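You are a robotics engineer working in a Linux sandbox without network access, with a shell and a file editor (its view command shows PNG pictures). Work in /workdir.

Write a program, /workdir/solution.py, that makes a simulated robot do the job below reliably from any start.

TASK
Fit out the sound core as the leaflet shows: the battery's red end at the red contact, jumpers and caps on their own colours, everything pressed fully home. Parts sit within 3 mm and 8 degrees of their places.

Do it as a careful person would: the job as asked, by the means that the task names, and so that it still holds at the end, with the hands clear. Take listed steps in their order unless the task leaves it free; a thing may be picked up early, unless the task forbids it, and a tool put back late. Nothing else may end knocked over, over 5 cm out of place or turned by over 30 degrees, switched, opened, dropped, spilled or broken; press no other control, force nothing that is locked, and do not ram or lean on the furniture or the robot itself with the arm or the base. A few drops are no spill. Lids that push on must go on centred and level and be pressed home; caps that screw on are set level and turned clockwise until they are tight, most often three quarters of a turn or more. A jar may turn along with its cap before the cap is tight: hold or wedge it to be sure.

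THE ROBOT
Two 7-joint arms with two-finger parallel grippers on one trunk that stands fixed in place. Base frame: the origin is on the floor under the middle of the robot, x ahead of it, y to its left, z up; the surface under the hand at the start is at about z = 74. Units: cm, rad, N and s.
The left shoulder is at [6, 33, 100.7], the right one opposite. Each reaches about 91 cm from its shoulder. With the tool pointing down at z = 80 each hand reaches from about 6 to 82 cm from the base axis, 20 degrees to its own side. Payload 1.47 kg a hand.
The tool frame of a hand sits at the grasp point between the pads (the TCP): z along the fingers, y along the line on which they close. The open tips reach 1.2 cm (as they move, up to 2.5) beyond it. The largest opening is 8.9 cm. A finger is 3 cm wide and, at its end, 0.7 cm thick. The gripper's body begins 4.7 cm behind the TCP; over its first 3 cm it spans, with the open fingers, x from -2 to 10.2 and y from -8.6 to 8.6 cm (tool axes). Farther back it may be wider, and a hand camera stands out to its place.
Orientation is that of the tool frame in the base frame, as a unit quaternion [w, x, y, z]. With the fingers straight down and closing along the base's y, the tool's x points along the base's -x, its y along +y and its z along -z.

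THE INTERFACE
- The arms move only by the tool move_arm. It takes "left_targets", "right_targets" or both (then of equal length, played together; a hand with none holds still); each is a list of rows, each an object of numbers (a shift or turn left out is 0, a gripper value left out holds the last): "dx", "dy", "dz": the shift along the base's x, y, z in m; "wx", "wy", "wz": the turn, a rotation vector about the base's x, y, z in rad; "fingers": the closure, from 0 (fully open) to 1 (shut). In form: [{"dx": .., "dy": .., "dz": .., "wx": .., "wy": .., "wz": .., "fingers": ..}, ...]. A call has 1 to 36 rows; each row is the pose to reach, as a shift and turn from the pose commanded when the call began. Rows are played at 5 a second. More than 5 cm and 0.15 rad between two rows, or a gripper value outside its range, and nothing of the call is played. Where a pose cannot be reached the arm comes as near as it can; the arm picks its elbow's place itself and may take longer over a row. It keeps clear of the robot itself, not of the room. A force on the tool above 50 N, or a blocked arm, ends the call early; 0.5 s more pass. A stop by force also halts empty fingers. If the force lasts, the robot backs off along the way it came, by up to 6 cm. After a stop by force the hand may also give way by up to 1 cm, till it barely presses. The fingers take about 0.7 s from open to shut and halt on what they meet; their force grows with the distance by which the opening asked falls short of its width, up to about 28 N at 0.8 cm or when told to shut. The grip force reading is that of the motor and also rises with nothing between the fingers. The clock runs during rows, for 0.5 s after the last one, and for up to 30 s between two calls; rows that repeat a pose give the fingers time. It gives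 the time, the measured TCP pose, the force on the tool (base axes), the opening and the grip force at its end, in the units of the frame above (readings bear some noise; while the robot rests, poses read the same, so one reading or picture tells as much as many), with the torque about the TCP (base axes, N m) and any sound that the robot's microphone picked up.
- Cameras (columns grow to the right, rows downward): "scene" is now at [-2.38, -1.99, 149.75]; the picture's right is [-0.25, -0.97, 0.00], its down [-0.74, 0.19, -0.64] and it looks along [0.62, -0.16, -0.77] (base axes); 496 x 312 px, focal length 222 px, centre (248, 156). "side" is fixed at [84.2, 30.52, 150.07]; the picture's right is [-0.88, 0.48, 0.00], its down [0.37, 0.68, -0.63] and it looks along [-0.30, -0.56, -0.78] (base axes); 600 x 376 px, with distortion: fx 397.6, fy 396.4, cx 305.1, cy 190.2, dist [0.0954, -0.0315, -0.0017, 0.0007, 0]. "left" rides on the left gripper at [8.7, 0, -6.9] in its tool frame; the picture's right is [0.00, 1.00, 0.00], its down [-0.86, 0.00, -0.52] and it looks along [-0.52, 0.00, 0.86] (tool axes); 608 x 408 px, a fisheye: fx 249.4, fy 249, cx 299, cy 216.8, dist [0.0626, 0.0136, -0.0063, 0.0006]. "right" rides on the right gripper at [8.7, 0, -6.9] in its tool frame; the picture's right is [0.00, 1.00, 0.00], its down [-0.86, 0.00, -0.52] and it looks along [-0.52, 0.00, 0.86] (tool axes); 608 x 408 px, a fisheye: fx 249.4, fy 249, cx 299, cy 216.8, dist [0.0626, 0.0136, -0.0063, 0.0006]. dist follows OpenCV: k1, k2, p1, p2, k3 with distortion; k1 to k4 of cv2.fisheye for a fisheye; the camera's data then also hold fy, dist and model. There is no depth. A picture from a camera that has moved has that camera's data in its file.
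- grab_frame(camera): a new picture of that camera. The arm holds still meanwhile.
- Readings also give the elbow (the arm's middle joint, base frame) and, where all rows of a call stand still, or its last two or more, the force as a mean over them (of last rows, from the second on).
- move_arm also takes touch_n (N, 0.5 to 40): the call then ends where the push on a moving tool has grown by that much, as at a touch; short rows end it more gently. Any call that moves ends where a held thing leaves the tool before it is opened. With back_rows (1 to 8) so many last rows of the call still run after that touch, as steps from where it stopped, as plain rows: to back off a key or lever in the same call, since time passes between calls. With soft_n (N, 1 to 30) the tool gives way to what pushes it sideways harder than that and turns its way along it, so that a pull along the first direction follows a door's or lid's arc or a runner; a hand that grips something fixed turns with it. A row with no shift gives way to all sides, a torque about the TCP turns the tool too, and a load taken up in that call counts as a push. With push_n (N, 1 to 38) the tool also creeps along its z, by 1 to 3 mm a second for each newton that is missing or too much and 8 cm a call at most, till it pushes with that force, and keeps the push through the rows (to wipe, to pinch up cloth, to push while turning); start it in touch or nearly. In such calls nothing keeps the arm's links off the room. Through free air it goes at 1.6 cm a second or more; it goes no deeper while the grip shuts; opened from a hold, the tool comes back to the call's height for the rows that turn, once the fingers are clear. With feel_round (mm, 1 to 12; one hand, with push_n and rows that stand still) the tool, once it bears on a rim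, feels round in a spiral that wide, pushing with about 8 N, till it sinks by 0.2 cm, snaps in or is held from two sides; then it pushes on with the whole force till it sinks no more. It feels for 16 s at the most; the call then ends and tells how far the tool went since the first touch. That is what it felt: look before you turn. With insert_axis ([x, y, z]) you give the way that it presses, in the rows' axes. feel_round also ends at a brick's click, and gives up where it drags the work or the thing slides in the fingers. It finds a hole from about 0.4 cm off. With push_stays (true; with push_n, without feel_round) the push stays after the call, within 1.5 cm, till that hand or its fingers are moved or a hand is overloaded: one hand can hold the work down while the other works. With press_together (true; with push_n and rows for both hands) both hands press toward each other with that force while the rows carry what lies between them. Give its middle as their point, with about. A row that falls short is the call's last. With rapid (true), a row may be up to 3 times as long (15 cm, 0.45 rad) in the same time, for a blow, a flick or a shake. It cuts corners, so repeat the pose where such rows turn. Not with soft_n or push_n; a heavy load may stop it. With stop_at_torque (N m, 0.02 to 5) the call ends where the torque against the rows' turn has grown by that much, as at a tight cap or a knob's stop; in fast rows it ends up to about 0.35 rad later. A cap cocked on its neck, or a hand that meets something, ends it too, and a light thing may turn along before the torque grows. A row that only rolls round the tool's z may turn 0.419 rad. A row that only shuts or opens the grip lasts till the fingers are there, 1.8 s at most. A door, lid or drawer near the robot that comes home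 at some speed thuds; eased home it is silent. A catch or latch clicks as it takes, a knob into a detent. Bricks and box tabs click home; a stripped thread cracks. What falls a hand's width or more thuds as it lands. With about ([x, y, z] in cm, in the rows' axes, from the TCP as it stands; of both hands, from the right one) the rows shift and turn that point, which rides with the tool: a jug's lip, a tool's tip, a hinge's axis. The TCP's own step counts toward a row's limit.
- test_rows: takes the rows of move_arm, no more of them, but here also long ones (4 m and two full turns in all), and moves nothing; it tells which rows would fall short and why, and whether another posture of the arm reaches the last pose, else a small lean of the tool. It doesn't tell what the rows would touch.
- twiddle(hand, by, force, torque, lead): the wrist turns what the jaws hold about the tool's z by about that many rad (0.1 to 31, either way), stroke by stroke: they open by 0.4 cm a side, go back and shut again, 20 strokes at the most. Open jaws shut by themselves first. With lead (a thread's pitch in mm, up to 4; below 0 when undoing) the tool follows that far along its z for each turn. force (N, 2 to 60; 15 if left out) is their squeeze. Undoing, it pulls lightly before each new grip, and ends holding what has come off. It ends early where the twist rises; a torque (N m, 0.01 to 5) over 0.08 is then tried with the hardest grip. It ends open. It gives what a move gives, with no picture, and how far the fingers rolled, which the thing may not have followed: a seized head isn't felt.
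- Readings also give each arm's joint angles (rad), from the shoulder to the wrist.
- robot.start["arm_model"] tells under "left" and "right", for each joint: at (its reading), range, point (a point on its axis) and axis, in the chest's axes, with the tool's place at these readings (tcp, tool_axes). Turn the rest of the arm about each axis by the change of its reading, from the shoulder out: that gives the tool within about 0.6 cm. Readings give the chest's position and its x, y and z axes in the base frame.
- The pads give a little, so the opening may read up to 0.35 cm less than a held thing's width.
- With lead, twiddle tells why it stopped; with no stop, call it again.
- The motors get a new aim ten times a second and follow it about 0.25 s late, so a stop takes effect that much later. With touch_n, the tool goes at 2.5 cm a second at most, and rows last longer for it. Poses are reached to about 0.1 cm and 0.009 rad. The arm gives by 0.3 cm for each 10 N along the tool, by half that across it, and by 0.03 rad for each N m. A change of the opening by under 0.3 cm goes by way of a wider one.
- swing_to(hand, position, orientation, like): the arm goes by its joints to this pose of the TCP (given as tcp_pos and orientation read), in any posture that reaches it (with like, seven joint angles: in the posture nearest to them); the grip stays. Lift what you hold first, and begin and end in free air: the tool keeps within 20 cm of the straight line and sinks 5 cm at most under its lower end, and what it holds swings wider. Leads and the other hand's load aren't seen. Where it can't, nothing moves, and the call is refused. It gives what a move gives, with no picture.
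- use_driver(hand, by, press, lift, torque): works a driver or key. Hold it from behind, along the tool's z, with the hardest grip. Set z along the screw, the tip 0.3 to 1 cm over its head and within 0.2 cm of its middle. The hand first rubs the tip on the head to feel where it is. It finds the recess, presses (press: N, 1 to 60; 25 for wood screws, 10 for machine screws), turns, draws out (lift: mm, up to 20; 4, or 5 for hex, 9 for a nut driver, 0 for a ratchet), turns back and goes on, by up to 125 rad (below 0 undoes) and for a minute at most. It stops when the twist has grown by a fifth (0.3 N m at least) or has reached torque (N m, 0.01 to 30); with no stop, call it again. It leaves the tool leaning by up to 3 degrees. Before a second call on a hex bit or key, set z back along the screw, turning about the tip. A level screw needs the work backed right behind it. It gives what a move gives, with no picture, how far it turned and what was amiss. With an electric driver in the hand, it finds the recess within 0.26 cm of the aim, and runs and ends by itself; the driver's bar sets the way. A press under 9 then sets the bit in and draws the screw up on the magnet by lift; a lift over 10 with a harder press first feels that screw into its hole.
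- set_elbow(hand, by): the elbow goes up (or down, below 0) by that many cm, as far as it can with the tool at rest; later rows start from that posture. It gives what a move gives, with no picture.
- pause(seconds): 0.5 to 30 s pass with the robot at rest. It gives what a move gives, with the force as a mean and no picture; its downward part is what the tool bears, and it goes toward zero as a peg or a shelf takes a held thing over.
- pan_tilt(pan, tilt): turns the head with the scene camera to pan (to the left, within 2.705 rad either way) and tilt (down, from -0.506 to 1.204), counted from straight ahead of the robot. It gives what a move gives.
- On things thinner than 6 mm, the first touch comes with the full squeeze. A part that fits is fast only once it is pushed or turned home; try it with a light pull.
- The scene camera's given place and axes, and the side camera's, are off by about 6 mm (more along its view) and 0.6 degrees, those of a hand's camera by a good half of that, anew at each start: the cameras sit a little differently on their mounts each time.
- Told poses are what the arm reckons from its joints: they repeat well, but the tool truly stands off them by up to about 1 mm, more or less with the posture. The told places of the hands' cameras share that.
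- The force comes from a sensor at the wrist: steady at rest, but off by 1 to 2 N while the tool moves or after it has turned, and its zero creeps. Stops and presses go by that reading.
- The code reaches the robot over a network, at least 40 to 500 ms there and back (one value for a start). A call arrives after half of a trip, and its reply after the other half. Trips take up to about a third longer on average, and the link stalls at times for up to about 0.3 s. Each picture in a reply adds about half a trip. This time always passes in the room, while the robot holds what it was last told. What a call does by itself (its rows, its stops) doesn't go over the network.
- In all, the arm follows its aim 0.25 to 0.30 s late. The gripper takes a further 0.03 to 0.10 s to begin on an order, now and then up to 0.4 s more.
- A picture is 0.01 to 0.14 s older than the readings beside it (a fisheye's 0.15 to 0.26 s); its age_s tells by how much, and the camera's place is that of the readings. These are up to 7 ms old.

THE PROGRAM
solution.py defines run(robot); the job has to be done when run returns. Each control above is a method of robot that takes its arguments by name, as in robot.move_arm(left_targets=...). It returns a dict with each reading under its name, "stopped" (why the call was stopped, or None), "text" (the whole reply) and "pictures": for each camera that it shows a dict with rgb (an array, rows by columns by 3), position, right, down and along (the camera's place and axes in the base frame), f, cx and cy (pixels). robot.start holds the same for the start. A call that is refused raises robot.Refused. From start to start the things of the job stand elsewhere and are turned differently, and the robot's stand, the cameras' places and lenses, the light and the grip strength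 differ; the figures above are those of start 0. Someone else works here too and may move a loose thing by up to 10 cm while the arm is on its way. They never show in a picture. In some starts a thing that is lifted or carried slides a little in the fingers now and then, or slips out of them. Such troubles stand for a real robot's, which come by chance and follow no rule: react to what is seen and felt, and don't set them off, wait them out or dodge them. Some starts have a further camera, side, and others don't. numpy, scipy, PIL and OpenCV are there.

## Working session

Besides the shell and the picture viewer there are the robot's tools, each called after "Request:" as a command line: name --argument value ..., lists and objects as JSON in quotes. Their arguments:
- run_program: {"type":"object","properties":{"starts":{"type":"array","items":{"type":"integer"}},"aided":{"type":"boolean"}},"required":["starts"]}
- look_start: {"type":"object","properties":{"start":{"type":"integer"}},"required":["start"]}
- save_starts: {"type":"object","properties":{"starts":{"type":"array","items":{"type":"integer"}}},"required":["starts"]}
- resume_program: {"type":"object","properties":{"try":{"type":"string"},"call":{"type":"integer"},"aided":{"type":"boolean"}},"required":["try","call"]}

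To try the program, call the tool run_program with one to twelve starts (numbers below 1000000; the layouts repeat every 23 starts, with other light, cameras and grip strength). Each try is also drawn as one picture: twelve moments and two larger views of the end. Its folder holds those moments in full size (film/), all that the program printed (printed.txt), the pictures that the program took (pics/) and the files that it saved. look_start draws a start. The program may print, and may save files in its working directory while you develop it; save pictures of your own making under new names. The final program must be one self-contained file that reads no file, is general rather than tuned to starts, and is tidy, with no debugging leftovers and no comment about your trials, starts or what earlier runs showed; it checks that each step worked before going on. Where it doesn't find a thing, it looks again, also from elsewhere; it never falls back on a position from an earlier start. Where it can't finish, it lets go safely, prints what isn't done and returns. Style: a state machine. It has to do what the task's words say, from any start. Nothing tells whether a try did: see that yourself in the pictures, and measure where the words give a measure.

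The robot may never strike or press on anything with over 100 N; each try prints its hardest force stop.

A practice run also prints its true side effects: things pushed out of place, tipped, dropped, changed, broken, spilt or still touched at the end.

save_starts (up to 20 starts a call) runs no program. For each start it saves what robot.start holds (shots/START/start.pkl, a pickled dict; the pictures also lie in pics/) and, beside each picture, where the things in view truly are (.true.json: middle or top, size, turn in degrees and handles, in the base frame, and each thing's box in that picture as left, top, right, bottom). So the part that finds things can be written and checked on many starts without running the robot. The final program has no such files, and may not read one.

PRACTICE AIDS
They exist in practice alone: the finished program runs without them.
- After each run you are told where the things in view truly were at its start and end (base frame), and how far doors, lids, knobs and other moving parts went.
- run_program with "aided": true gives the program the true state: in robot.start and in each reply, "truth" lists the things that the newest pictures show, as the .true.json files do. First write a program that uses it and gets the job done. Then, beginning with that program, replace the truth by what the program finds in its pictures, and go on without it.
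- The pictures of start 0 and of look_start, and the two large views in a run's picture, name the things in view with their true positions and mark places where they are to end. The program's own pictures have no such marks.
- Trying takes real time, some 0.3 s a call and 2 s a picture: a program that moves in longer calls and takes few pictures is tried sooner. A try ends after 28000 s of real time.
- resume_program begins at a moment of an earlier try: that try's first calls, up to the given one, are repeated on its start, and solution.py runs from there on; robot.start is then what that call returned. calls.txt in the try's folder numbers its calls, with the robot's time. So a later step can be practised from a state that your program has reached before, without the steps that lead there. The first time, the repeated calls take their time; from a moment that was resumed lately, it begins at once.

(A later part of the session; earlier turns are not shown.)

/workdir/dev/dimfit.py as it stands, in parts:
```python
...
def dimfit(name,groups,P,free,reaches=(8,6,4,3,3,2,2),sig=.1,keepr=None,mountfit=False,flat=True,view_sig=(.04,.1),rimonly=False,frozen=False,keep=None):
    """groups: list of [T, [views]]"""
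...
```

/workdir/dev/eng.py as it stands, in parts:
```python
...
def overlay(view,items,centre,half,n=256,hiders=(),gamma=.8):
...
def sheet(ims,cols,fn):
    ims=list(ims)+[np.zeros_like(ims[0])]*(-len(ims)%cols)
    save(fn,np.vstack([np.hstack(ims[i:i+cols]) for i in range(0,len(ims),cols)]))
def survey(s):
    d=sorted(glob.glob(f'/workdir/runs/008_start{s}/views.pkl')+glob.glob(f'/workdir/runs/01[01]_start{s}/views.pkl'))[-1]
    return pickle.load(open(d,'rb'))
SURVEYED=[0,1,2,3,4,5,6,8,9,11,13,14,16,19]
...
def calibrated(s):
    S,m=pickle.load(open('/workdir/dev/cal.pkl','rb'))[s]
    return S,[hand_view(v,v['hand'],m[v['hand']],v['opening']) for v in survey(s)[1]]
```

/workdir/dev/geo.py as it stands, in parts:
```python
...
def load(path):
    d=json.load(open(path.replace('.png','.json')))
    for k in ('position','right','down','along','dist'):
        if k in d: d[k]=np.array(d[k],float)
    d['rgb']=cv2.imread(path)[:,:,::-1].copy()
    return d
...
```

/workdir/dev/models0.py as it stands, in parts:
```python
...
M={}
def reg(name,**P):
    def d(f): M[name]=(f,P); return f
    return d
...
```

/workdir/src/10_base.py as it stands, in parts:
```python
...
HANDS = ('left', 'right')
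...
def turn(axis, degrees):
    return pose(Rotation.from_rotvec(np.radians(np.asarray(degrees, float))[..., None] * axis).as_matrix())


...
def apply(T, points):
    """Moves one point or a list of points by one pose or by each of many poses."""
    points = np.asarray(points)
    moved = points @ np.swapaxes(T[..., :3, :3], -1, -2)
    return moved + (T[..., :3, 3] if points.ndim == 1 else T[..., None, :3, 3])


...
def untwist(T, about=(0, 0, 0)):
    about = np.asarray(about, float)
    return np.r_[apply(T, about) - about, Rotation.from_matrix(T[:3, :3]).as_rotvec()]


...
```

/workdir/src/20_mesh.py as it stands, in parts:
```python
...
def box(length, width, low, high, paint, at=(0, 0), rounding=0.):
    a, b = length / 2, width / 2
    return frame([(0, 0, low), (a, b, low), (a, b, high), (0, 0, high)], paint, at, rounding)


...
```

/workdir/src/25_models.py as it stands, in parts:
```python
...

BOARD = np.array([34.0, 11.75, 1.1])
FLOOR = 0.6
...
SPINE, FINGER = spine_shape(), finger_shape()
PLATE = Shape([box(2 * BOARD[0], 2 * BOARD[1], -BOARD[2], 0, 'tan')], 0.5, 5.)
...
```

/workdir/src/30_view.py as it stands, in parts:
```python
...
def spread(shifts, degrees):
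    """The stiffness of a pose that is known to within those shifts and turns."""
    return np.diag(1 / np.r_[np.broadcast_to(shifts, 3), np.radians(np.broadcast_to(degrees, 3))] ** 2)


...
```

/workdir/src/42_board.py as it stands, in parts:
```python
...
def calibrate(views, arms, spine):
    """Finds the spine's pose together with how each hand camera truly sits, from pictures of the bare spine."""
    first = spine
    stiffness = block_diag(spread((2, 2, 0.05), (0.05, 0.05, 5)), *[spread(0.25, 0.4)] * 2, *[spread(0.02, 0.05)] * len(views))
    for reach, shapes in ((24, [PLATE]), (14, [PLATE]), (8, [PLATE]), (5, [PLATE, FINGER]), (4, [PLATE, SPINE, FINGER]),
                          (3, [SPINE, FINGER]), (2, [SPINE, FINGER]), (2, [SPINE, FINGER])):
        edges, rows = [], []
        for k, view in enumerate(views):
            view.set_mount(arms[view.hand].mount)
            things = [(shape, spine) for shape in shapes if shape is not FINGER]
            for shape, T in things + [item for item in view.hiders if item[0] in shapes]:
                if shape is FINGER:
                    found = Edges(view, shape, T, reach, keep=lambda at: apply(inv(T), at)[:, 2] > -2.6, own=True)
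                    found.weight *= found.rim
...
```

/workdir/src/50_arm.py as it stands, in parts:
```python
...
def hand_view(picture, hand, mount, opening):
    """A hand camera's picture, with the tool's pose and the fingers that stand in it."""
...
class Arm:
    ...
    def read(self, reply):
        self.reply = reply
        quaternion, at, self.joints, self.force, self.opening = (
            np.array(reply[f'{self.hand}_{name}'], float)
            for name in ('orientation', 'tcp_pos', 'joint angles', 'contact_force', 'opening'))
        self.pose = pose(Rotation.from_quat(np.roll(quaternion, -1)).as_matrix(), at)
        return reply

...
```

```bash
cd /workdir; cat dev/geo.py dev/cal1.py dev/dimfit.py dev/models0.py; cat tab.py; ls shots | head -50; ls runs/010_start1 runs/010_start1/pics | head -50
```

```text
import numpy as np, json, cv2, pickle
def load(path):
    d=json.load(open(path.replace('.png','.json')))
    for k in ('position','right','down','along','dist'):
        if k in d: d[k]=np.array(d[k],float)
    d['rgb']=cv2.imread(path)[:,:,::-1].copy()
    return d
def Rc(p): return np.array([p['right'],p['down'],p['along']],float)
def project(p,X):
    X=np.asarray(X,float); c=(X-p['position'])@Rc(p).T
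    fx=p['f']; fy=p.get('fy',fx)
    if p.get('model')=='fisheye':
        r=np.hypot(c[...,0],c[...,1]); th=np.arctan2(r,c[...,2]); k=p['dist']; t2=th*th
        td=th*(1+t2*(k[0]+t2*(k[1]+t2*(k[2]+t2*k[3])))); s=td/np.maximum(r,1e-9)
        return np.stack([p['cx']+fx*s*c[...,0],p['cy']+fy*s*c[...,1]],-1)
    x=c[...,0]/c[...,2]; y=c[...,1]/c[...,2]
    if p.get('model')=='radial':
        k1,k2,p1,p2,k3=p['dist']; r2=x*x+y*y; s=1+r2*(k1+r2*(k2+r2*k3))
        x,y=x*s+2*p1*x*y+p2*(r2+2*x*x), y*s+p1*(r2+2*y*y)+2*p2*x*y
    return np.stack([p['cx']+fx*x,p['cy']+fy*y],-1)
def rays(p,uv):
    uv=np.asarray(uv,float); fx=p['f']; fy=p.get('fy',fx)
    x=(uv[...,0]-p['cx'])/fx; y=(uv[...,1]-p['cy'])/fy
    if p.get('model')=='fisheye':
        td=np.hypot(x,y); th=td.copy(); k=p['dist']
        for _ in range(8):
            t2=th*th
            th=th-(th*(1+t2*(k[0]+t2*(k[1]+t2*(k[2]+t2*k[3]))))-td)/(1+t2*(3*k[0]+t2*(5*k[1]+t2*(7*k[2]+t2*9*k[3]))))
        s=np.sin(th)/np.maximum(td,1e-9); c=np.stack([x*s,y*s,np.cos(th)],-1)
    else:
        if p.get('model')=='radial':
            q=cv2.undistortPoints(np.stack([x,y],-1).reshape(-1,1,2),np.eye(3),np.array(p['dist'])).reshape(uv.shape); x,y=q[...,0],q[...,1]
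        c=np.stack([x,y,np.ones_like(x)],-1); c/=np.linalg.norm(c,axis=-1,keepdims=True)
    return c@Rc(p)
def onz(p,uv,z):
    d=rays(p,uv); return p['position']+d*((z-p['position'][2])/d[...,2])[...,None]
def tri(ps,uvs):
    A=np.zeros((3,3)); b=np.zeros(3)
    for p,uv in zip(ps,uvs):
        d=rays(p,np.array([uv]))[0]; M=np.eye(3)-np.outer(d,d); A+=M; b+=M@p['position']
    return np.linalg.solve(A,b)
def plane_view(p,o,eu,ev,w,h,res):
    u,v=np.meshgrid(np.arange(int(w*res))/res,np.arange(int(h*res))/res)
    X=np.asarray(o,float)+u[...,None]*np.asarray(eu,float)+v[...,None]*np.asarray(ev,float)
    m=project(p,X).astype(np.float32)
    return cv2.remap(p['rgb'],m[...,0],m[...,1],cv2.INTER_CUBIC)
def save(fn,rgb): cv2.imwrite(fn,np.ascontiguousarray(rgb[:,:,::-1]))
def start(s): return pickle.load(open(f'/workdir/shots/{s}/start.pkl','rb'))
def pinhole(p,T,half,n,up=(0,0,1)):
    a=np.asarray(T,float)-p['position']; a/=np.linalg.norm(a)
    r=np.cross(a,up); r/=np.linalg.norm(r); d=np.cross(a,r)
    return plane_view(p,np.asarray(T)-half*(r+d),r,d,2*half,2*half,n/(2*half)+1e-9)
def views(s): return pickle.load(open(f'/workdir/runs/006_start{s}/views.pkl','rb'))
from eng import *
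from types import SimpleNamespace as NS
out={}
for s in SURVEYED:
    S,V=survey(s); arms={h:NS(mount=np.eye(4)) for h in HANDS}
    vs=[hand_view(v,v['hand'],np.eye(4),v['opening']) for v in V]
    t=time.time(); S,a=calibrate(vs,arms,S)
    print(s,S[:3,3],np.degrees(untwist(S@turn(Z,90))[3:]),round(a,2),*[np.r_[untwist(arms[h].mount)[:3],np.degrees(untwist(arms[h].mount)[3:])].round(2) for h in HANDS],round(time.time()-t,1))
    out[s]=(S,{h:arms[h].mount for h in HANDS})
pickle.dump(out,open('cal.pkl','wb'))
from eng import *
exec(open('/workdir/dev/models0.py').read())
from scipy.linalg import block_diag
mo=pickle.load(open('/workdir/dev/mounts.pkl','rb'))
def true_pose(t,shape): return shift(*t['centre'])@turn(Z,t['yaw'])@shift(*-shape.middle)
def dimfit(name,groups,P,free,reaches=(8,6,4,3,3,2,2),sig=.1,keepr=None,mountfit=False,flat=True,view_sig=(.04,.1),rimonly=False,frozen=False,keep=None):
    """groups: list of [T, [views]]"""
    P=dict(P); P0=dict(P); nv=sum(len(g[1]) for g in groups)
    corr=[[np.zeros(6) for v in g[1]] for g in groups]
    views=[v for g in groups for v in g[1]]; base=[inv(v.told)@v.pose for v in views]; mount=np.eye(4); T0=[g[0].copy() for g in groups]
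    for reach in reaches:
        sh=build(name,**P); dl=[]
        for k in free:
            s2=build(name,**{**P,k:P[k]+1e-3}); assert s2.lines.shape==sh.lines.shape,k
            dl.append((s2.lines-sh.lines)/1e-3)
        n=len(free)+6+6*len(groups)+6*nv; J=[];E=[];iv=0; pull=np.zeros(n)
        pull[:len(free)]=[P0[k]-P[k] for k in free]
        for ig,(T,vs) in enumerate(groups):
            for j,v in enumerate(vs):
                v.set_mount(base[iv]@mount); about=apply(T,sh.middle) if name!='spine' else v.eye+v.pose[:3,2]*9
                Tv=twist(corr[ig][j],about)@T
                e=Edges(v,sh,Tv,reach,keep=keep if keepr is None else (lambda at:np.linalg.norm(at-v.eye,axis=1)<keepr))
                if rimonly: e.weight=e.weight*e.rim
                A=np.zeros((len(e.at),n)); li=sh.line_of[e.index]; sr=sh.share[e.index][:,None]; g=e.gain@Tv[:3,:3]
                out=sh.sides[e.index].sum(1); across=unit(g)
                for i,d in enumerate(dl):
                    dp=d[li,:3]*(1-sr)+d[li,3:6]*sr+d[li,13:14]*(np.where(e.rim[:,None],across,unit(out))-out)
                    A[:,i]=(g*dp).sum(1)
                o=len(free); m=-e.motion(v.eye); R=v.pose[:3,:3]; A[:,o:o+6]=np.hstack([m[:,:3]@R,m[:,3:]@R])
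                o+=6+6*ig; A[:,o:o+6]=e.motion(apply(T,sh.middle)); pull[o:o+6]=untwist(T0[ig]@inv(T),apply(T,sh.middle))
                o=len(free)+6+6*len(groups)+6*iv; A[:,o:o+6]=e.motion(about); pull[o:o+6]=-corr[ig][j]
                J.append(A);E.append(e);iv+=1
        K=block_diag(np.eye(len(free))/sig**2*10,spread(.3,.5) if mountfit else spread(1e-4,1e-4),*[spread(1e-4,1e-4) if frozen else spread((.3,.3,.1),(.02,.02,10) if flat else 20)*3 for g in groups],*[spread(*view_sig)*10]*nv)
        d,known=settle(np.vstack(J),E,K,(reach/2.5,reach/3.5),pull)
        for i,k in enumerate(free): P[k]+=d[i]
        o=len(free); mount=mount@twist(d[o:o+6]); o+=6
        for g in groups: g[0]=twist(d[o:o+6],apply(g[0],sh.middle))@g[0]; o+=6
        for c in corr:
            for j in range(len(c)): c[j]=c[j]+d[o:o+6]; o+=6
    sd=np.sqrt(np.diag(np.linalg.inv(known)))
    print(name,'agree',np.mean(np.concatenate([e.agreement() for e in E])).round(2),' '.join(f'{k}={P[k]:.3f}' +('?' if sd[i]>.012 else '') for i,k in enumerate(free)))
    print(' view corr rms',np.sqrt(np.mean(np.square(sum(corr,[])),0)),'mount',untwist(mount))
    sh=build(name,**P); res=[]
    for (T,vs),c in zip(groups,corr):
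        for v,cc in zip(vs,c):
            about=apply(T,sh.middle) if name!='spine' else v.eye+v.pose[:3,2]*9
            res.append((v,twist(cc,about)@T))
    return P,sh,res,mount
def disc_x(r,x,z,paint,t=0.01):
    return [lathe([(0,x-t),(r,x-t),(r,x+t),(0,x+t)],paint).moved(shift(z=z)@turn(Y,s)) for s in (90,-90)]
M={}
def reg(name,**P):
    def d(f): M[name]=(f,P); return f
    return d
@reg('speaker',L=1.2,W=2.6,rd=0.15,r=1.15,r2=0.42)
def _(L,W,rd,r,r2): return [box(L,W,0,W,'black',rounding=rd)]+[lathe([(r+.01,L/2),(r,L/2+.01),(r2,L/2+.01),(0,L/2+.01)],['cone','cone','steel']).moved(shift(z=W/2)@turn(Y,s)) for s in(90,-90)]
@reg('lens block',L=1.1,W=2.6,rd=0.15,r=1.05)
def _(L,W,rd,r): return [box(L,W,0,W,'teal',rounding=rd)]+[lathe([(r+.02,L/2),(r,L/2),(0,L/2)],['teal','glass']).moved(shift(z=W/2)@turn(Y,s)) for s in(90,-90)]
@reg('copper light module',L=2.0,W=2.4,t=0.18,c=1.6,r=0.45)
def _(L,W,t,c,r): return [box(t,W,0,W,'copper',(x,0)) for x in np.linspace(-L/2+t/2,L/2-t/2,6)]+[box(L-t,c,(W-c)/2,(W+c)/2,'copper')]+[lathe([(r+.02,L/2),(r,L/2),(0,L/2)],['copper','yellow']).moved(shift(z=W/2)@turn(Y,s)) for s in(90,-90)]
@reg('purple crystal',r=0.68,h=1.8,H=2.6)
def _(r,h,H): return [lathe([(0,0),(r,0),(r,h),(0,H)],'purple',sides=6)]
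@reg('crystal cage',r=1.4,ri=1.05,h1=0.8,h2=2.8,H=3.9,c=0.15,bw=0.4,b0=1.1,b1=1.35)
def _(r,ri,h1,h2,H,c,bw,b0,b1): return [lathe([(ri,h1),(ri,.1),(ri+.1,0),(r,0),(r,h1),(ri,h1)],'brass'),lathe([(0,h2),(r,h2),(r,H-c),(r-c,H),(0,H)],'brass')]+[box(b1-b0,bw,h1,h2,'brass',((b0+b1)/2,0)).moved(turn(Z,a)) for a in range(0,360,60)]
@reg('green battery',L=6.5,r=0.9,red=1.2,r2=0.4)
def _(L,r,red,r2): return [lathe([(0,-L/2),(r,-L/2),(r,L/2-red),(r,L/2),(r2,L/2),(0,L/2)],['green','green','red','red','steel']).moved(shift(z=r)@turn(Y,90))]
@reg('battery clip',L=1.0,W=2.7,H=2.3,t=0.35,tt=0.35)
def _(L,W,H,t,tt): return [box(L,W,H-tt,H,'yellow')]+[box(L,t,0,H-tt,'yellow',(0,s*(W-t)/2)) for s in(1,-1)]
@reg('sound card',L=4.8,W=2.4,h0=1.1,h1=1.3,H=1.9,xs=1.35,a=1.05,b=1.45,wall=0.3,lead=0.12,cl=0.7,cw=1.2)
def _(L,W,h0,h1,H,xs,a,b,wall,lead,cl,cw): return [frame([(0,0,0),(L/2,W/2,0),(L/2,W/2,h0),(L/2,W/2,h1),(0,0,h1)],['black','black','green','green']),pocket(a,b,h1,H,wall,lead,'red',-xs),pocket(a,b,h1,H,wall,lead,'white',xs),box(cl,cw,h1,h1+.1,'black')]
@reg('red jumper',L=1.2,W=1.6,H=1.95,h=0.7,a=1.0,b=1.4,rd=0.08)
def _(L,W,H,h,a,b,rd): return [box(L,W,h,H,'red',rounding=rd),box(a,b,0,h,'red')]
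@reg('cutoff pin',r=0.7,h=0.9,H=2.1,rs=0.28,c=0.12)
def _(r,h,H,rs,c): return [lathe([(0,0),(rs-.08,0),(rs,.08),(rs,h),(r,h),(r,H-c),(r-c,H),(0,H)],'steel')]
@reg('switch block',L=4.0,W=2.2,h=1.5,H=2.3,xs=1.1,r=0.75,rs=0.3,rd=0.08)
def _(L,W,h,H,xs,r,rs,rd): return [box(L,W,0,h,'slate',rounding=rd)]+[lathe([(r+.02,h),(r,h),(rs,h),(rs,H-.08),(rs-.08,H),(0,H)],['slate']+[p]*4,(x,0)) for p,x in(('orange',-xs),('blue',xs))]
@reg('orange button cap',r=0.75,H=1.2,c=0.15,rh=0.32,lead=0.1)
def _(r,H,c,rh,lead): return [lathe([(0,.8),(rh,.8),(rh,lead),(rh+lead,0),(r,0),(r,H-c),(r-c,H),(0,H)],'orange')]
M['blue button cap']=M['orange button cap']
def build(name,**over):
    f,P=M[name]; return Shape(f(**{**P,**over}))
def post(length,x,inner,thick,low,high,lead,paint,yaw):
    a=length/2
    rings=[[(x+i*a,y,z) for i,y in ((1,u),(1,v),(-1,v),(-1,u))] for u,v,z in ((inner,inner+thick,low),(inner,inner+thick,high-lead),(inner+lead,inner+thick,high))]
    rings.append([(x,inner+thick/2,high)]*4)
    return Solid(rings,paint).moved(turn(Z,yaw))
@reg('spine',L=30,W=3.6,H=0.6,rd=0.2,x0=0.,wall=.3,lead=.12,gap=.04,xs=-13.8,hs=1.4,xb=-9.2,bl=6.6,bh=2.3,ct=.3,cw=1.9,pin=.92,pt=.3,ph=1.7,px1=2.8,pl1=.9,px2=1.2,pl2=.3,
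     xc=-2.5,hc=1.1,xj=1.25,jr=.65,ji=.3,jh=1.7,xw=4.7,hw=1.2,xr=8.55,ro=1.02,ri=.72,rh=1.2,xm=11.85,hm=1.4,xl=14.15,hl=1.4,
     kx=15.55,kl=1.0,kw=2.8,kh=.45,ky=2.35,kL=8.,kx0=0.,cle=.15,jl=.12,rl=.12)
def _(L,W,H,rd,x0,wall,lead,gap,xs,hs,xb,bl,bh,ct,cw,pin,pt,ph,px1,pl1,px2,pl2,xc,hc,xj,jr,ji,jh,xw,hw,xr,ro,ri,rh,xm,hm,xl,hl,kx,kl,kw,kh,ky,kL,kx0,cle,jl,rl):
    S=[box(L,W,0,H,'grey',(x0,0),rounding=rd)]
    for l,w,x,h in ((1.2,2.6,xs,hs),(4.8,2.4,xc,hc),(4.0,2.2,xw,hw),(2.0,2.4,xm,hm),(1.1,2.6,xl,hl)):
        S.append(pocket(l+gap,w+gap,H,h,wall,lead,'grey',x))
    B=[post(cw,0,bl/2,ct,H,bh,cle,p,a) for p,a in(('red',-90),('black',90))]
    B+=[post(l,s*x,pin,pt,H,ph,lead,'grey',a) for l,x in((pl1,px1),(pl2,px2)) for s in(1,-1) for a in(0,180)]
    S+=[b.moved(shift(xb)) for b in B]
    S.append(lathe([(0,H),(jr,H),(jr,jh),(ji+jl,jh),(ji,jh-jl),(ji,H)],'steel',(xj,0)))
    S.append(lathe([(ri,H),(ro,H),(ro,rh),(ri+rl,rh),(ri,rh-rl),(ri,H)],'brass',(xr,0)))
    S+=[box(kl,kw,0,kh,'wood',(kx0+s*kx,0)) for s in(1,-1)]+[box(kL,kl,0,kh,'wood',(kx0,s*ky)) for s in(1,-1)]
    return S
@reg('copper light module',L=2.0,W=2.4,rd=0.1,r=0.5)
def _(L,W,rd,r): return [box(L,W,0,W,'copper',rounding=rd)]+[lathe([(r+.02,L/2),(r,L/2),(0,L/2)],['copper','yellow']).moved(shift(z=W/2)@turn(Y,s)) for s in(90,-90)]
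@reg('fingers',g=4.44,t=1.2,w=1.5,th=.7,rw=.8,rt=1.3,rz=.8,rd=.1,L=3.8)
def _(g,t,w,th,rw,rt,rz,rd,L):
    return [b for s in(1,-1) for b in(box(2*w,th,t-L,t,'black',(0,s*(g+th/2)),rd),box(2*rw,rt-th,t-L,t-rz,'black',(0,s*(g+(th+rt)/2)),rd))]
@reg('finger',g=0.,pw=1.42,pt=.08,pth=.2,w=1.5,th=.7,rw=.8,rt=1.3,rz=.8,L=3.8,t=0.)
def _(g,pw,pt,pth,w,th,rw,rt,rz,L,t):
    return [box(2*pw,pth-g,-L,-pt,'black',(0,(pth+g)/2)),box(2*w,th-pth,-L,t,'black',(0,(th+pth)/2)),box(2*rw,rt-th,-L,-rz,'black',(0,(th+rt)/2))]
@reg('board',a=34.,b=11.75,x0=0.,y0=0.,h=1.1,bx=3.8,by=7.2,bw=2.2,bh=1.,hr=.3,px=-26.,py=-7.8,pa=2.4,pb=1.1,pw=.4,ph=.5)
def _(a,b,x0,y0,h,bx,by,bw,bh,hr,px,py,pa,pb,pw,ph):
    return [box(2*a,2*b,-h,0,'tan',(x0,y0)),box(bw,bw,0,bh,'wood',(bx,by)),lathe([(hr+.02,bh),(hr,bh),(0,bh)],['wood','black'],(bx,by))]+[box(pw,pw,0,ph,'wood',(px+i*pa,py+j*pb)) for i in(1,-1) for j in(1,-1)]
import json,glob,sys,collections
D=collections.defaultdict(list)
for s in range(23):
    seen={}
    for f in sorted(glob.glob(f'shots/{s}/pics/*.true.json')):
        for t in json.load(open(f))['things']:
            seen[(t['name'],tuple(t['centre']))]=t
    for (n,c),t in seen.items(): D[n].append((s,t))
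for n in D:
    print('##',n)
    for s,t in D[n]: print(s,t['centre'],t['size'],t['yaw'],t['tilt'],t['foot_top_z'],{k:v for k,v in t.items() if k not in('name','centre','size','yaw','tilt','foot_top_z','box')} or '')
0
1
10
11
12
13
14
15
16
17
18
19
2
20
21
22
23
24
25
3
4
46
5
6
7
8
9
runs/010_start1:
calls.txt
film
film.png
log.txt
pics
printed.txt
solution.py
views.pkl

runs/010_start1/pics:
000_left.json
000_left.png
000_right.json
000_right.png
000_scene.json
000_scene.png
000_side.json
000_side.png
005_right.json
005_right.png
008_right.json
008_right.png
010_right.json
010_right.png
013_right.json
013_right.png
015_right.json
015_right.png
018_right.json
018_right.png
020_right.json
020_right.png
023_right.json
023_right.png
026_right.json
026_right.png
028_right.json
028_right.png
032_left.json
032_left.png
035_left.json
035_left.png
037_left.json
037_left.png
040_left.json
040_left.png
042_left.json
042_left.png
044_left.json
```

View /workdir/start0/pics/000_side.png

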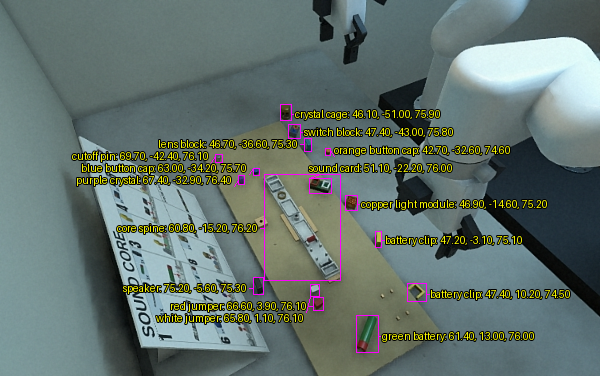

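```bash
cd /workdir/dev; cat > v1.py <<'E'
from eng import *
s=int(sys.argv[1])
S,V=calibrated(s)
idx=eval(sys.argv[2])
sheet([V[i].rgb.clip(0,255).astype(np.uint8) for i in idx],3,'/workdir/pics/a.png')
E
python v1.py 3 "[0,1,2,3,4,5,11,12,14]"
```

```text
(no output)
```

View /workdir/pics/a.png

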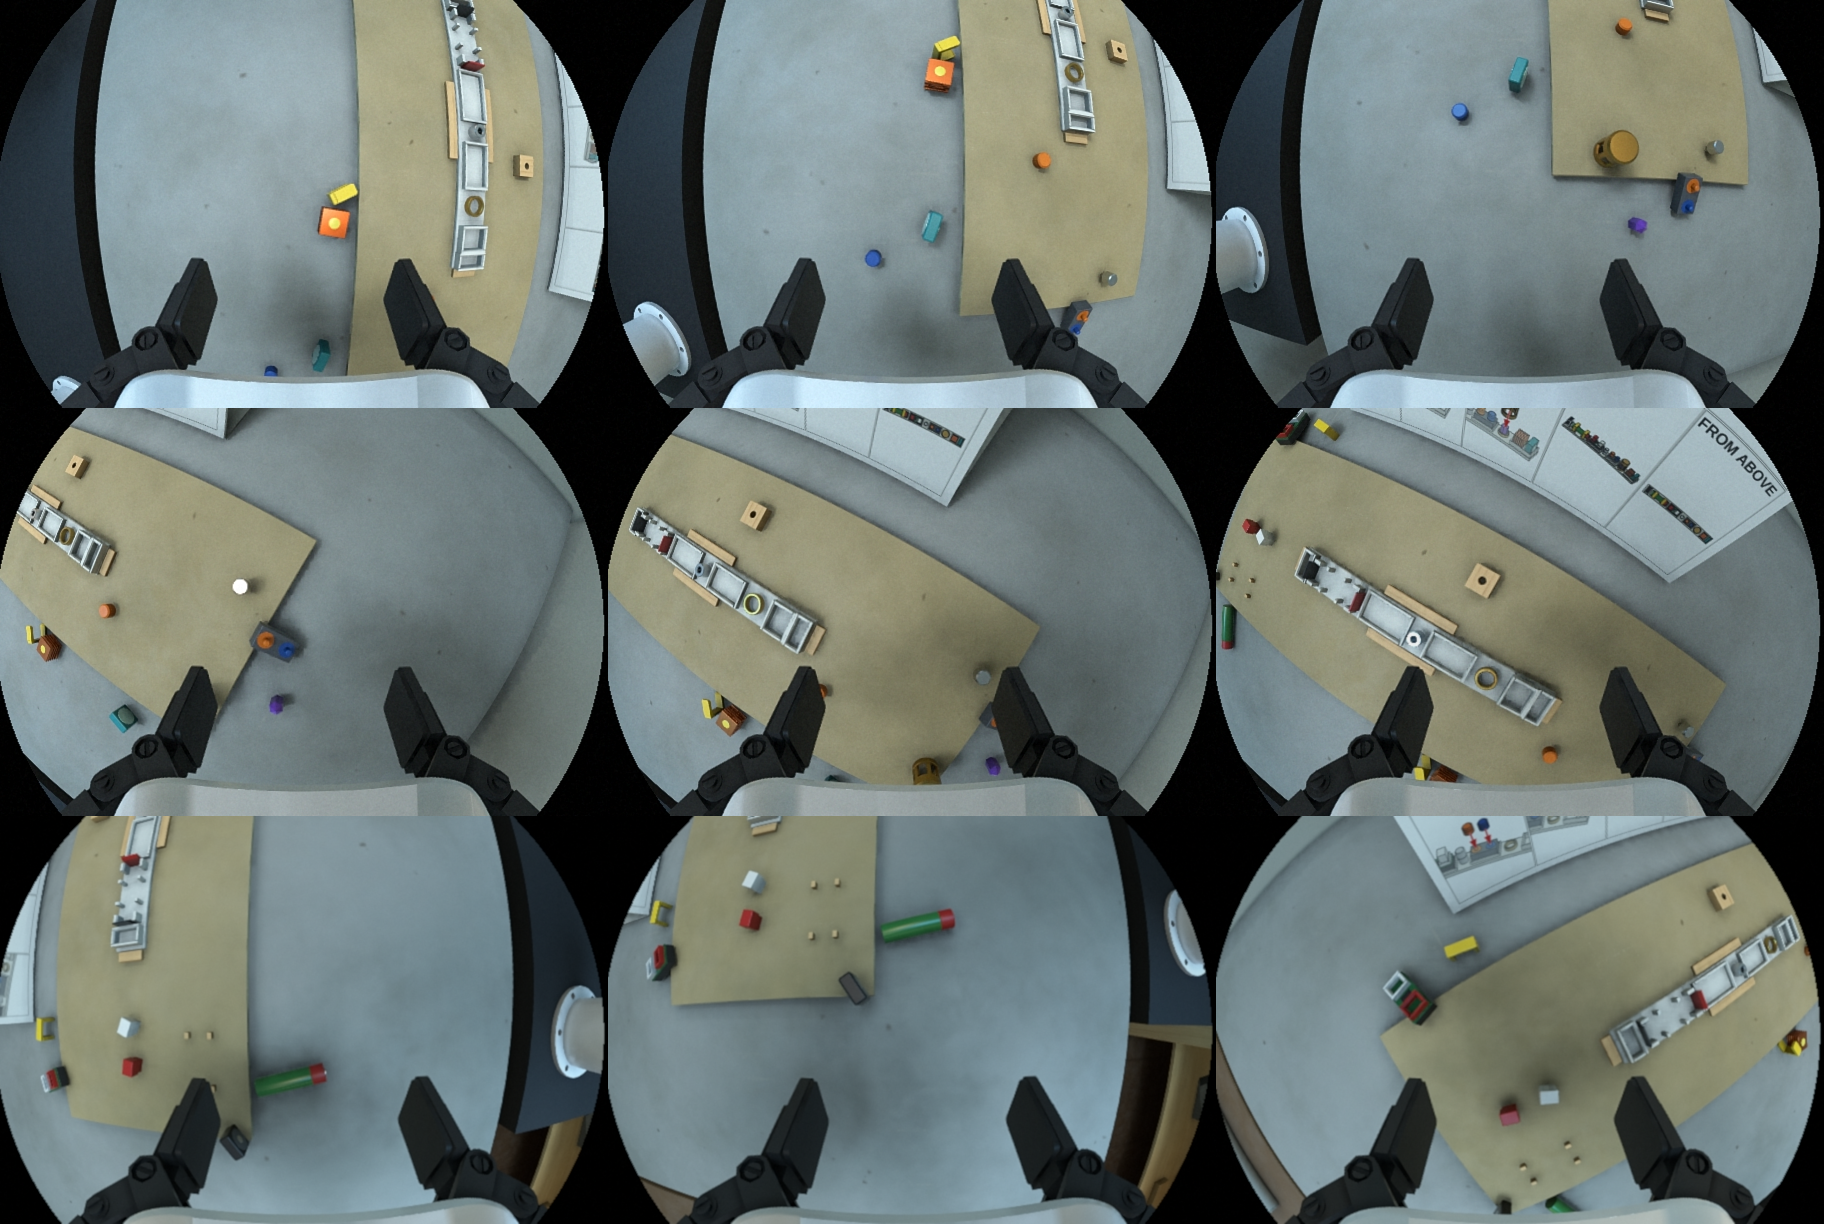

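```bash
cd /workdir/dev; cat > f2.py <<'E'
from dimfit import *
from types import SimpleNamespace as NS
import eng
# board with survey data
for s in (0,3,5,9,13):
    S,V=calibrated(s)
    P,sh,res,m=dimfit('board',[[S,V]],dict(M['board'][1],b=11.95,bx=4.0,by=7.5,bw=2.3,bh=1.1,hr=.32,px=-26,py=-7.5,pa=2.5,pb=1.12,pw=.45,ph=.65),['a','b','x0','y0','bx','by','bw','bh','px','py','pa','pb','pw','ph'],reaches=(4,3,2,2),frozen=True,view_sig=(.02,.05),keepr=28)
E
python f2.py
```

```text
board agree 0.74 a=33.969 b=11.959 x0=-0.000 y0=-0.012 bx=4.012 by=7.501 bw=2.319 bh=1.066 px=-25.966? py=-7.515 pa=2.509 pb=1.117 pw=0.457? ph=0.655?
 view corr rms [0.013 0.005 0.006 0.    0.    0.   ] mount [ 0. -0. -0. -0.  0.  0.]
board agree 0.72 a=33.909 b=11.940 x0=0.014 y0=0.006 bx=3.995 by=7.470 bw=2.304 bh=1.097 px=-25.953? py=-7.494? pa=2.507? pb=1.119? pw=0.463? ph=0.622?
 view corr rms [0.013 0.004 0.007 0.    0.    0.   ] mount [-0.  0. -0. -0. -0.  0.]
board agree 0.68 a=33.932 b=11.943 x0=-0.017 y0=0.003 bx=3.995 by=7.494 bw=2.321 bh=1.034 px=-25.959? py=-7.506 pa=2.534? pb=1.119 pw=0.446? ph=0.641?
 view corr rms [0.013 0.004 0.006 0.    0.    0.   ] mount [-0.  0. -0. -0. -0. -0.]
board agree 0.69 a=34.021 b=11.958 x0=-0.006 y0=0.007 bx=4.042 by=7.496 bw=2.322 bh=1.052 px=-26.016 py=-7.501 pa=2.522 pb=1.122 pw=0.464? ph=0.638?
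 view corr rms [0.01  0.005 0.007 0.    0.    0.   ] mount [-0.  0. -0. -0. -0. -0.]
board agree 0.7 a=33.973 b=11.948 x0=0.014 y0=0.010 bx=3.986 by=7.502 bw=2.314 bh=1.076 px=-25.969? py=-7.499 pa=2.517 pb=1.121 pw=0.457? ph=0.645?
 view corr rms [0.01  0.004 0.005 0.    0.    0.   ] mount [ 0.  0. -0. -0.  0.  0.]
```

```bash
cd /workdir/dev; sed -i 's/BOARD = np.array(\[34.0, 11.75, 1.1\])/BOARD = np.array([33.97, 11.96, 1.1])/' ../src/25_models.py
cat > cal2.py <<'E'
from eng import *
from types import SimpleNamespace as NS
import eng
out={}
src=open('/workdir/src/42_board.py').read().replace("(5, [PLATE, FINGER]), (4, [PLATE, SPINE, FINGER])","(5, [PLATE]), (4, [PLATE, SPINE])").replace("(3, [SPINE, FINGER]), (2, [SPINE, FINGER]), (2, [SPINE, FINGER])","(3, [SPINE,PLATE]), (2, [SPINE,PLATE]), (2, [SPINE,PLATE]),(2, [SPINE,PLATE])").replace("spread((2, 2, 0.05), (0.05, 0.05, 5))","spread((2, 2, 0.1), (0.1, 0.1, 5))")
exec(src)
for s in SURVEYED:
    S,V=survey(s); arms={h:NS(mount=np.eye(4)) for h in HANDS}
    vs=[hand_view(v,v['hand'],np.eye(4),v['opening']) for v in V]
    t=time.time(); S,a=calibrate(vs,arms,S)
    print(s,S[:3,3],np.degrees(untwist(S@turn(Z,90))[3:]),round(a,2),*[np.r_[untwist(arms[h].mount)[:3],np.degrees(untwist(arms[h].mount)[3:])].round(2) for h in HANDS],round(time.time()-t,1))
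    out[s]=(S,{h:arms[h].mount for h in HANDS})
pickle.dump(out,open('cal2.pkl','wb'))
E
python cal2.py; python cal1.py
```

```text
0 [ 60.764 -15.176  75.014] [-0.049  0.081 -0.11 ] 0.62 [-0.02  0.08 -0.04 -0.12  0.08  0.01] [-0.11  0.   -0.25 -0.12 -0.15 -0.24] 2.8
1 [ 60.774 -10.205  75.115] [0.049 0.073 0.032] 0.62 [-0.    0.24 -1.41 -0.31 -0.15 -0.15] [0.11 0.09 0.32 0.01 0.22 0.02] 2.9
2 [60.838 -5.241 75.052] [-0.01  -0.012  0.038] 0.65 [-0.16  0.08 -0.09  0.13 -0.34 -0.01] [ 0.31  0.17 -0.27 -0.02 -0.16 -0.13] 2.8
3 [60.799  9.731 75.109] [-0.003 -0.012 -0.006] 0.61 [-0.57  0.07  0.22 -0.13  0.15  0.06] [-0.02  0.07 -0.6  -0.25 -0.   -0.26] 2.8
4 [60.827 -0.199 75.109] [-0.02  -0.015 -0.139] 0.65 [-0.11 -0.19 -0.88 -0.1  -0.26  0.18] [ 0.41  0.12  0.08  0.23  0.47 -0.24] 2.9
5 [ 65.828 -15.23   75.177] [-0.067 -0.049 -0.156] 0.56 [-0.21  0.39  0.01  0.13  0.27  0.04] [-0.07  0.15  0.11  0.15  0.47 -0.03] 3.0
6 [ 60.84  -15.211  75.052] [-0.021 -0.123 -0.056] 0.57 [ 0.24 -0.15 -0.31 -0.29 -0.21 -0.12] [-0.23  0.02  0.7   0.31 -0.35  0.15] 2.3
8 [ 60.79  -15.213  75.071] [-0.048  0.013 -0.107] 0.63 [-0.21  0.06  0.17 -0.39  0.29  0.2 ] [ 0.02 -0.13  0.43 -0.04  0.06  0.64] 2.3
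9 [60.809 -5.17  74.993] [-0.042 -0.049 -0.097] 0.59 [ 0.34 -0.04  0.35  0.25  0.14  0.06] [-0.21  0.41  0.37 -0.3   0.15 -0.04] 2.4
11 [ 60.834 -10.202  75.063] [-0.152 -0.068 -0.08 ] 0.59 [ 0.04  0.23 -0.07 -0.18  0.09  0.11] [ 0.01  0.18 -0.24  0.13  0.3   0.11] 2.6
13 [ 60.77  -15.176  75.109] [-0.008 -0.03   0.056] 0.61 [ 0.6   0.03 -0.14 -0.3   0.07  0.11] [-0.1   0.18 -0.18  0.27 -0.09  0.3 ] 2.5
14 [ 60.83  -10.206  75.094] [-0.09  -0.034 -0.231] 0.5 [ 0.47  0.14 -0.17 -0.55 -0.09  0.34] [-0.28  0.21  0.44  0.24  0.13  0.29] 2.3
16 [60.786 -0.235 75.169] [ 0.032  0.081 -0.114] 0.65 [ 0.02 -0.06  0.5   0.2  -0.05  0.07] [ 0.18  0.26 -0.16 -0.05  0.01  0.23] 2.2
19 [ 60.709 -20.203  75.06 ] [-0.078  0.084 -0.173] 0.5 [ 0.45 -0.1   0.04  0.26  0.31  0.39] [-0.07  0.06  0.04  0.03  0.18 -0.05] 2.4
0 [ 60.767 -15.174  74.99 ] [-0.028  0.025 -0.097] 0.6 [-0.05  0.13  0.01  0.04  0.15  0.01] [-0.09  0.1  -0.21  0.13 -0.2  -0.29] 2.2
1 [ 60.776 -10.168  74.989] [-0.017  0.015  0.031] 0.55 [-0.04  0.61 -1.14  0.61 -0.01 -0.15] [0.09 0.12 0.46 0.18 0.26 0.02] 2.3
2 [60.835 -5.238 75.062] [-0.016  0.012  0.065] 0.64 [-0.19  0.16 -0.07  0.31 -0.26 -0.01] [ 0.29  0.24 -0.26  0.12 -0.13 -0.15] 2.1
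3 [60.787  9.746 74.983] [-0.008  0.014 -0.077] 0.58 [-0.55  0.14  0.37  0.14  0.13  0.11] [-0.1   0.08 -0.49 -0.15  0.08 -0.23] 2.1
4 [60.816 -0.193 75.014] [-0.016  0.013 -0.175] 0.62 [-0.14 -0.14 -0.74  0.07 -0.2   0.24] [ 0.39  0.17  0.21  0.42  0.48 -0.22] 2.0
5 [ 65.824 -15.234  75.053] [-0.019  0.007 -0.173] 0.55 [-0.24  0.4   0.11  0.2   0.34  0.04] [-0.08  0.18  0.28  0.34  0.48 -0.03] 2.1
6 [ 60.831 -15.211  75.052] [-0.013  0.002 -0.076] 0.55 [ 0.17 -0.08 -0.32 -0.12 -0.04 -0.06] [-0.23  0.1   0.74  0.5  -0.36  0.15] 2.2
8 [ 60.777 -15.21   75.012] [-0.025  0.011 -0.149] 0.62 [-0.23  0.12  0.27 -0.2   0.34  0.25] [ 0.03 -0.06  0.51  0.17  0.02  0.64] 2.3
9 [60.799 -5.169 75.015] [-0.027  0.01  -0.098] 0.59 [0.32 0.07 0.33 0.49 0.2  0.09] [-0.2   0.5   0.39 -0.06  0.13 -0.06] 2.1
11 [ 60.825 -10.2    74.983] [-0.053  0.015 -0.069] 0.57 [ 0.03  0.23 -0.01 -0.17  0.1   0.1 ] [ 0.04  0.26 -0.11  0.42  0.21  0.05] 2.2
13 [ 60.764 -15.173  75.038] [0.005 0.018 0.073] 0.59 [ 0.58  0.08 -0.06 -0.12  0.12  0.1 ] [-0.11  0.21 -0.08  0.4  -0.08  0.28] 2.1
14 [ 60.852 -10.205  75.048] [ 0.013  0.02  -0.262] 0.53 [ 0.44  0.13 -0.15 -0.55 -0.02  0.34] [-0.29  0.31  0.53  0.51  0.12  0.32] 2.1
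16 [60.777 -0.252 75.083] [ 0.042  0.014 -0.141] 0.63 [ 0.04 -0.03  0.6   0.33 -0.04  0.08] [ 0.18  0.31 -0.01  0.1   0.    0.24] 2.1
19 [ 60.697 -20.203  75.006] [-0.022  0.017 -0.2  ] 0.51 [ 0.43 -0.12  0.11  0.24  0.2   0.41] [-0.06  0.12  0.13  0.21  0.13 -0.05] 2.3
```

```bash
cd /workdir/dev; cat > f3.py <<'E'
from dimfit import *
cal=pickle.load(open('cal2.pkl','rb'))
groups=[]
for s in SURVEYED:
    S,m=cal[s]; V=survey(s)[1]
    for h in HANDS:
        vs=[hand_view(v,h,m[h],v['opening']) for v in V if v['hand']==h][:6]
        for v in vs[::2]:
            fr=[T for sh,T in v.hiders if sh is FINGER]; v.hiders=[]
            for T in fr: groups.append([T,[v]])
print(len(groups))
P=dict(M['finger'][1],rz=1.0,rt=1.33)
for k in range(2):
    g=groups[k*84:(k+1)*84]
    P2,sh,res,m=dimfit('finger',[list(x) for x in g],P,['g','pw','pt','w','th','rw','rt','rz','t'],reaches=(4,3,2,2),frozen=True,view_sig=(.05,.01),rimonly=True)
ims=[overlay(v,[(sh,T)],apply(T,[0,.4,-1.5]),3,400,gamma=.5) for v,T in res[::11]]
sheet(ims,4,'/workdir/pics/a.png')
print(set(round(v['opening'],2) for v in V))
E
python f3.py
```

```text
168
finger agree 0.59 g=0.120 pw=1.630 pt=-0.092 w=1.387 th=0.867 rw=0.958 rt=1.263 rz=0.991? t=0.050
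 view corr rms [0.027 0.023 0.018 0.    0.    0.   ] mount [-0.  0.  0.  0. -0.  0.]
finger agree 0.63 g=0.105 pw=1.616 pt=-0.062 w=1.337 th=0.896 rw=1.098 rt=1.147 rz=0.993? t=0.088
 view corr rms [0.017 0.015 0.014 0.    0.    0.   ] mount [-0.  0.  0.  0. -0.  0.]
{8.88}
```

View /workdir/pics/a.png

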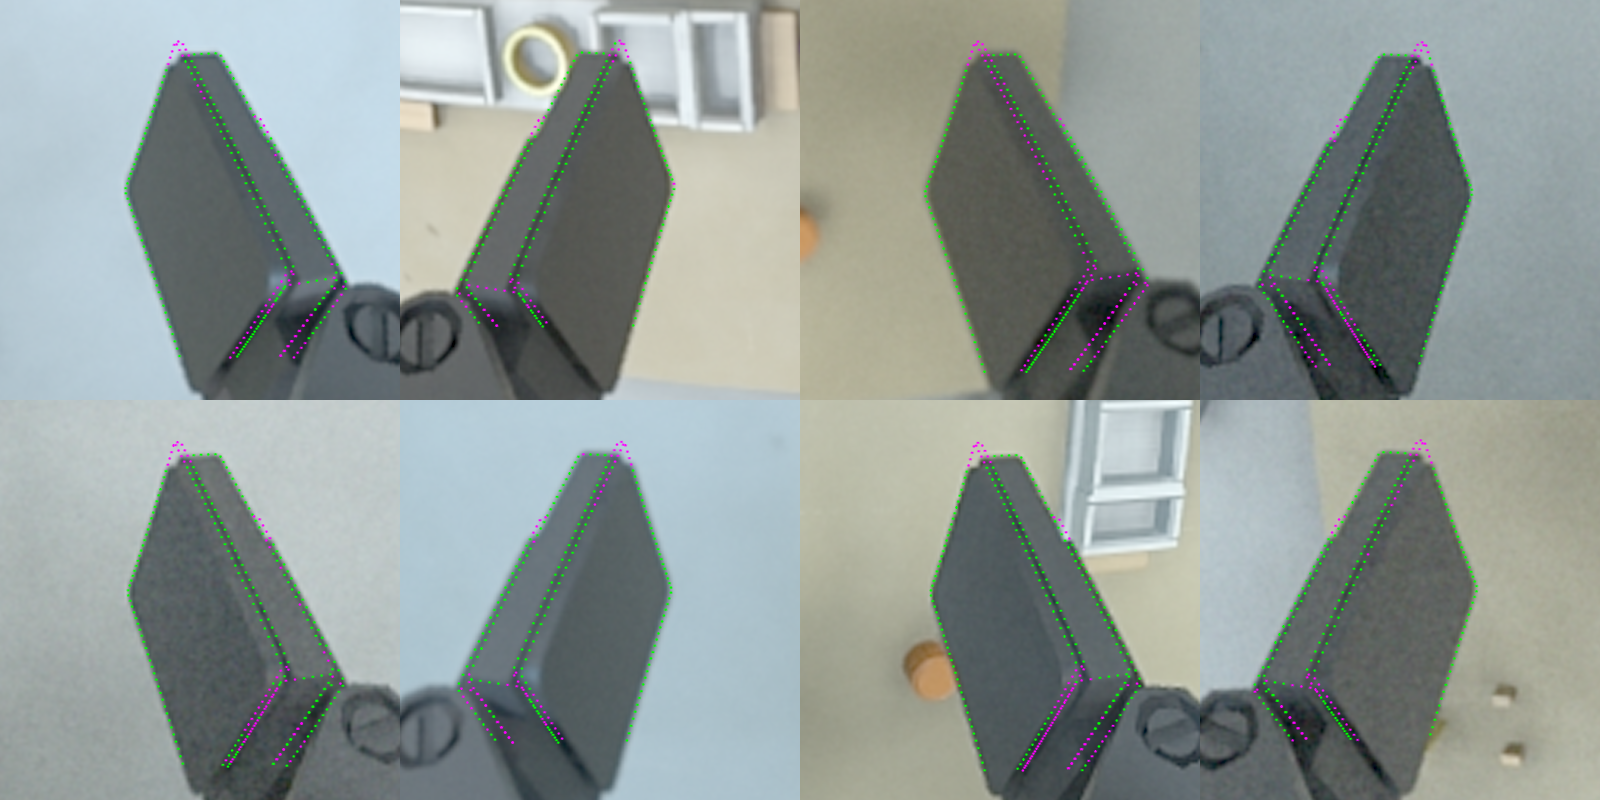

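```bash
cd /workdir/dev; cat >> models0.py <<'E'
@reg('finger2',g=0.,pw=1.45,pt=.05,pth=.2,w=1.5,th=.7,rw=.8,rt=1.33,rz=1.,L=3.8,t=0.,rp=.05,rq=.05)
def _(g,pw,pt,pth,w,th,rw,rt,rz,L,t,rp,rq):
    return [box(2*pw,pth-g,-L,t-pt,'black',(0,(pth+g)/2),rp),box(2*w,th-pth,-L,t,'black',(0,(th+pth)/2),rq),box(2*rw,rt-th,-L,-rz,'black',(0,(th+rt)/2))]
E
cat > f3.py <<'E'
from dimfit import *
cal=pickle.load(open('cal2.pkl','rb'))
groups=[]
for s in SURVEYED:
    S,m=cal[s]; V=survey(s)[1]
    for h in HANDS:
        vs=[hand_view(v,h,m[h],v['opening']) for v in V if v['hand']==h][:6]
        for v in vs[::2]:
            fr=[T for sh,T in v.hiders if sh is FINGER]; v.hiders=[]
            for T in fr: groups.append([T,[v]])
P=dict(M['finger2'][1])
for k in range(2):
    g=groups[k*84:(k+1)*84]
    P2,sh,res,m=dimfit('finger2',[list(x) for x in g],P,['pw','pt','pth','w','th','rt','t'],reaches=(4,3,2,2),frozen=True,view_sig=(.05,.01),rimonly=True,sig=.05)
ims=[overlay(v,[(sh,T)],apply(T,[.6,.4,-.8]),1.8,400,gamma=.5) for v,T in res[::22]]+[overlay(v,[],apply(T,[.6,.4,-.8]),1.8,400,gamma=.5) for v,T in res[::22]]
sheet(ims,4,'/workdir/pics/a.png')
E
python f3.py
```

```text
finger2 agree 0.58 pw=1.422 pt=0.092 pth=0.352 w=1.434 th=0.853 rt=1.373 t=0.004
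 view corr rms [0.027 0.023 0.014 0.    0.    0.   ] mount [-0.  0.  0. -0. -0.  0.]
finger2 agree 0.64 pw=1.460 pt=0.058 pth=0.314 w=1.446 th=0.828 rt=1.360 t=-0.006
 view corr rms [0.021 0.019 0.012 0.    0.    0.   ] mount [-0.  0.  0. -0. -0.  0.]
```

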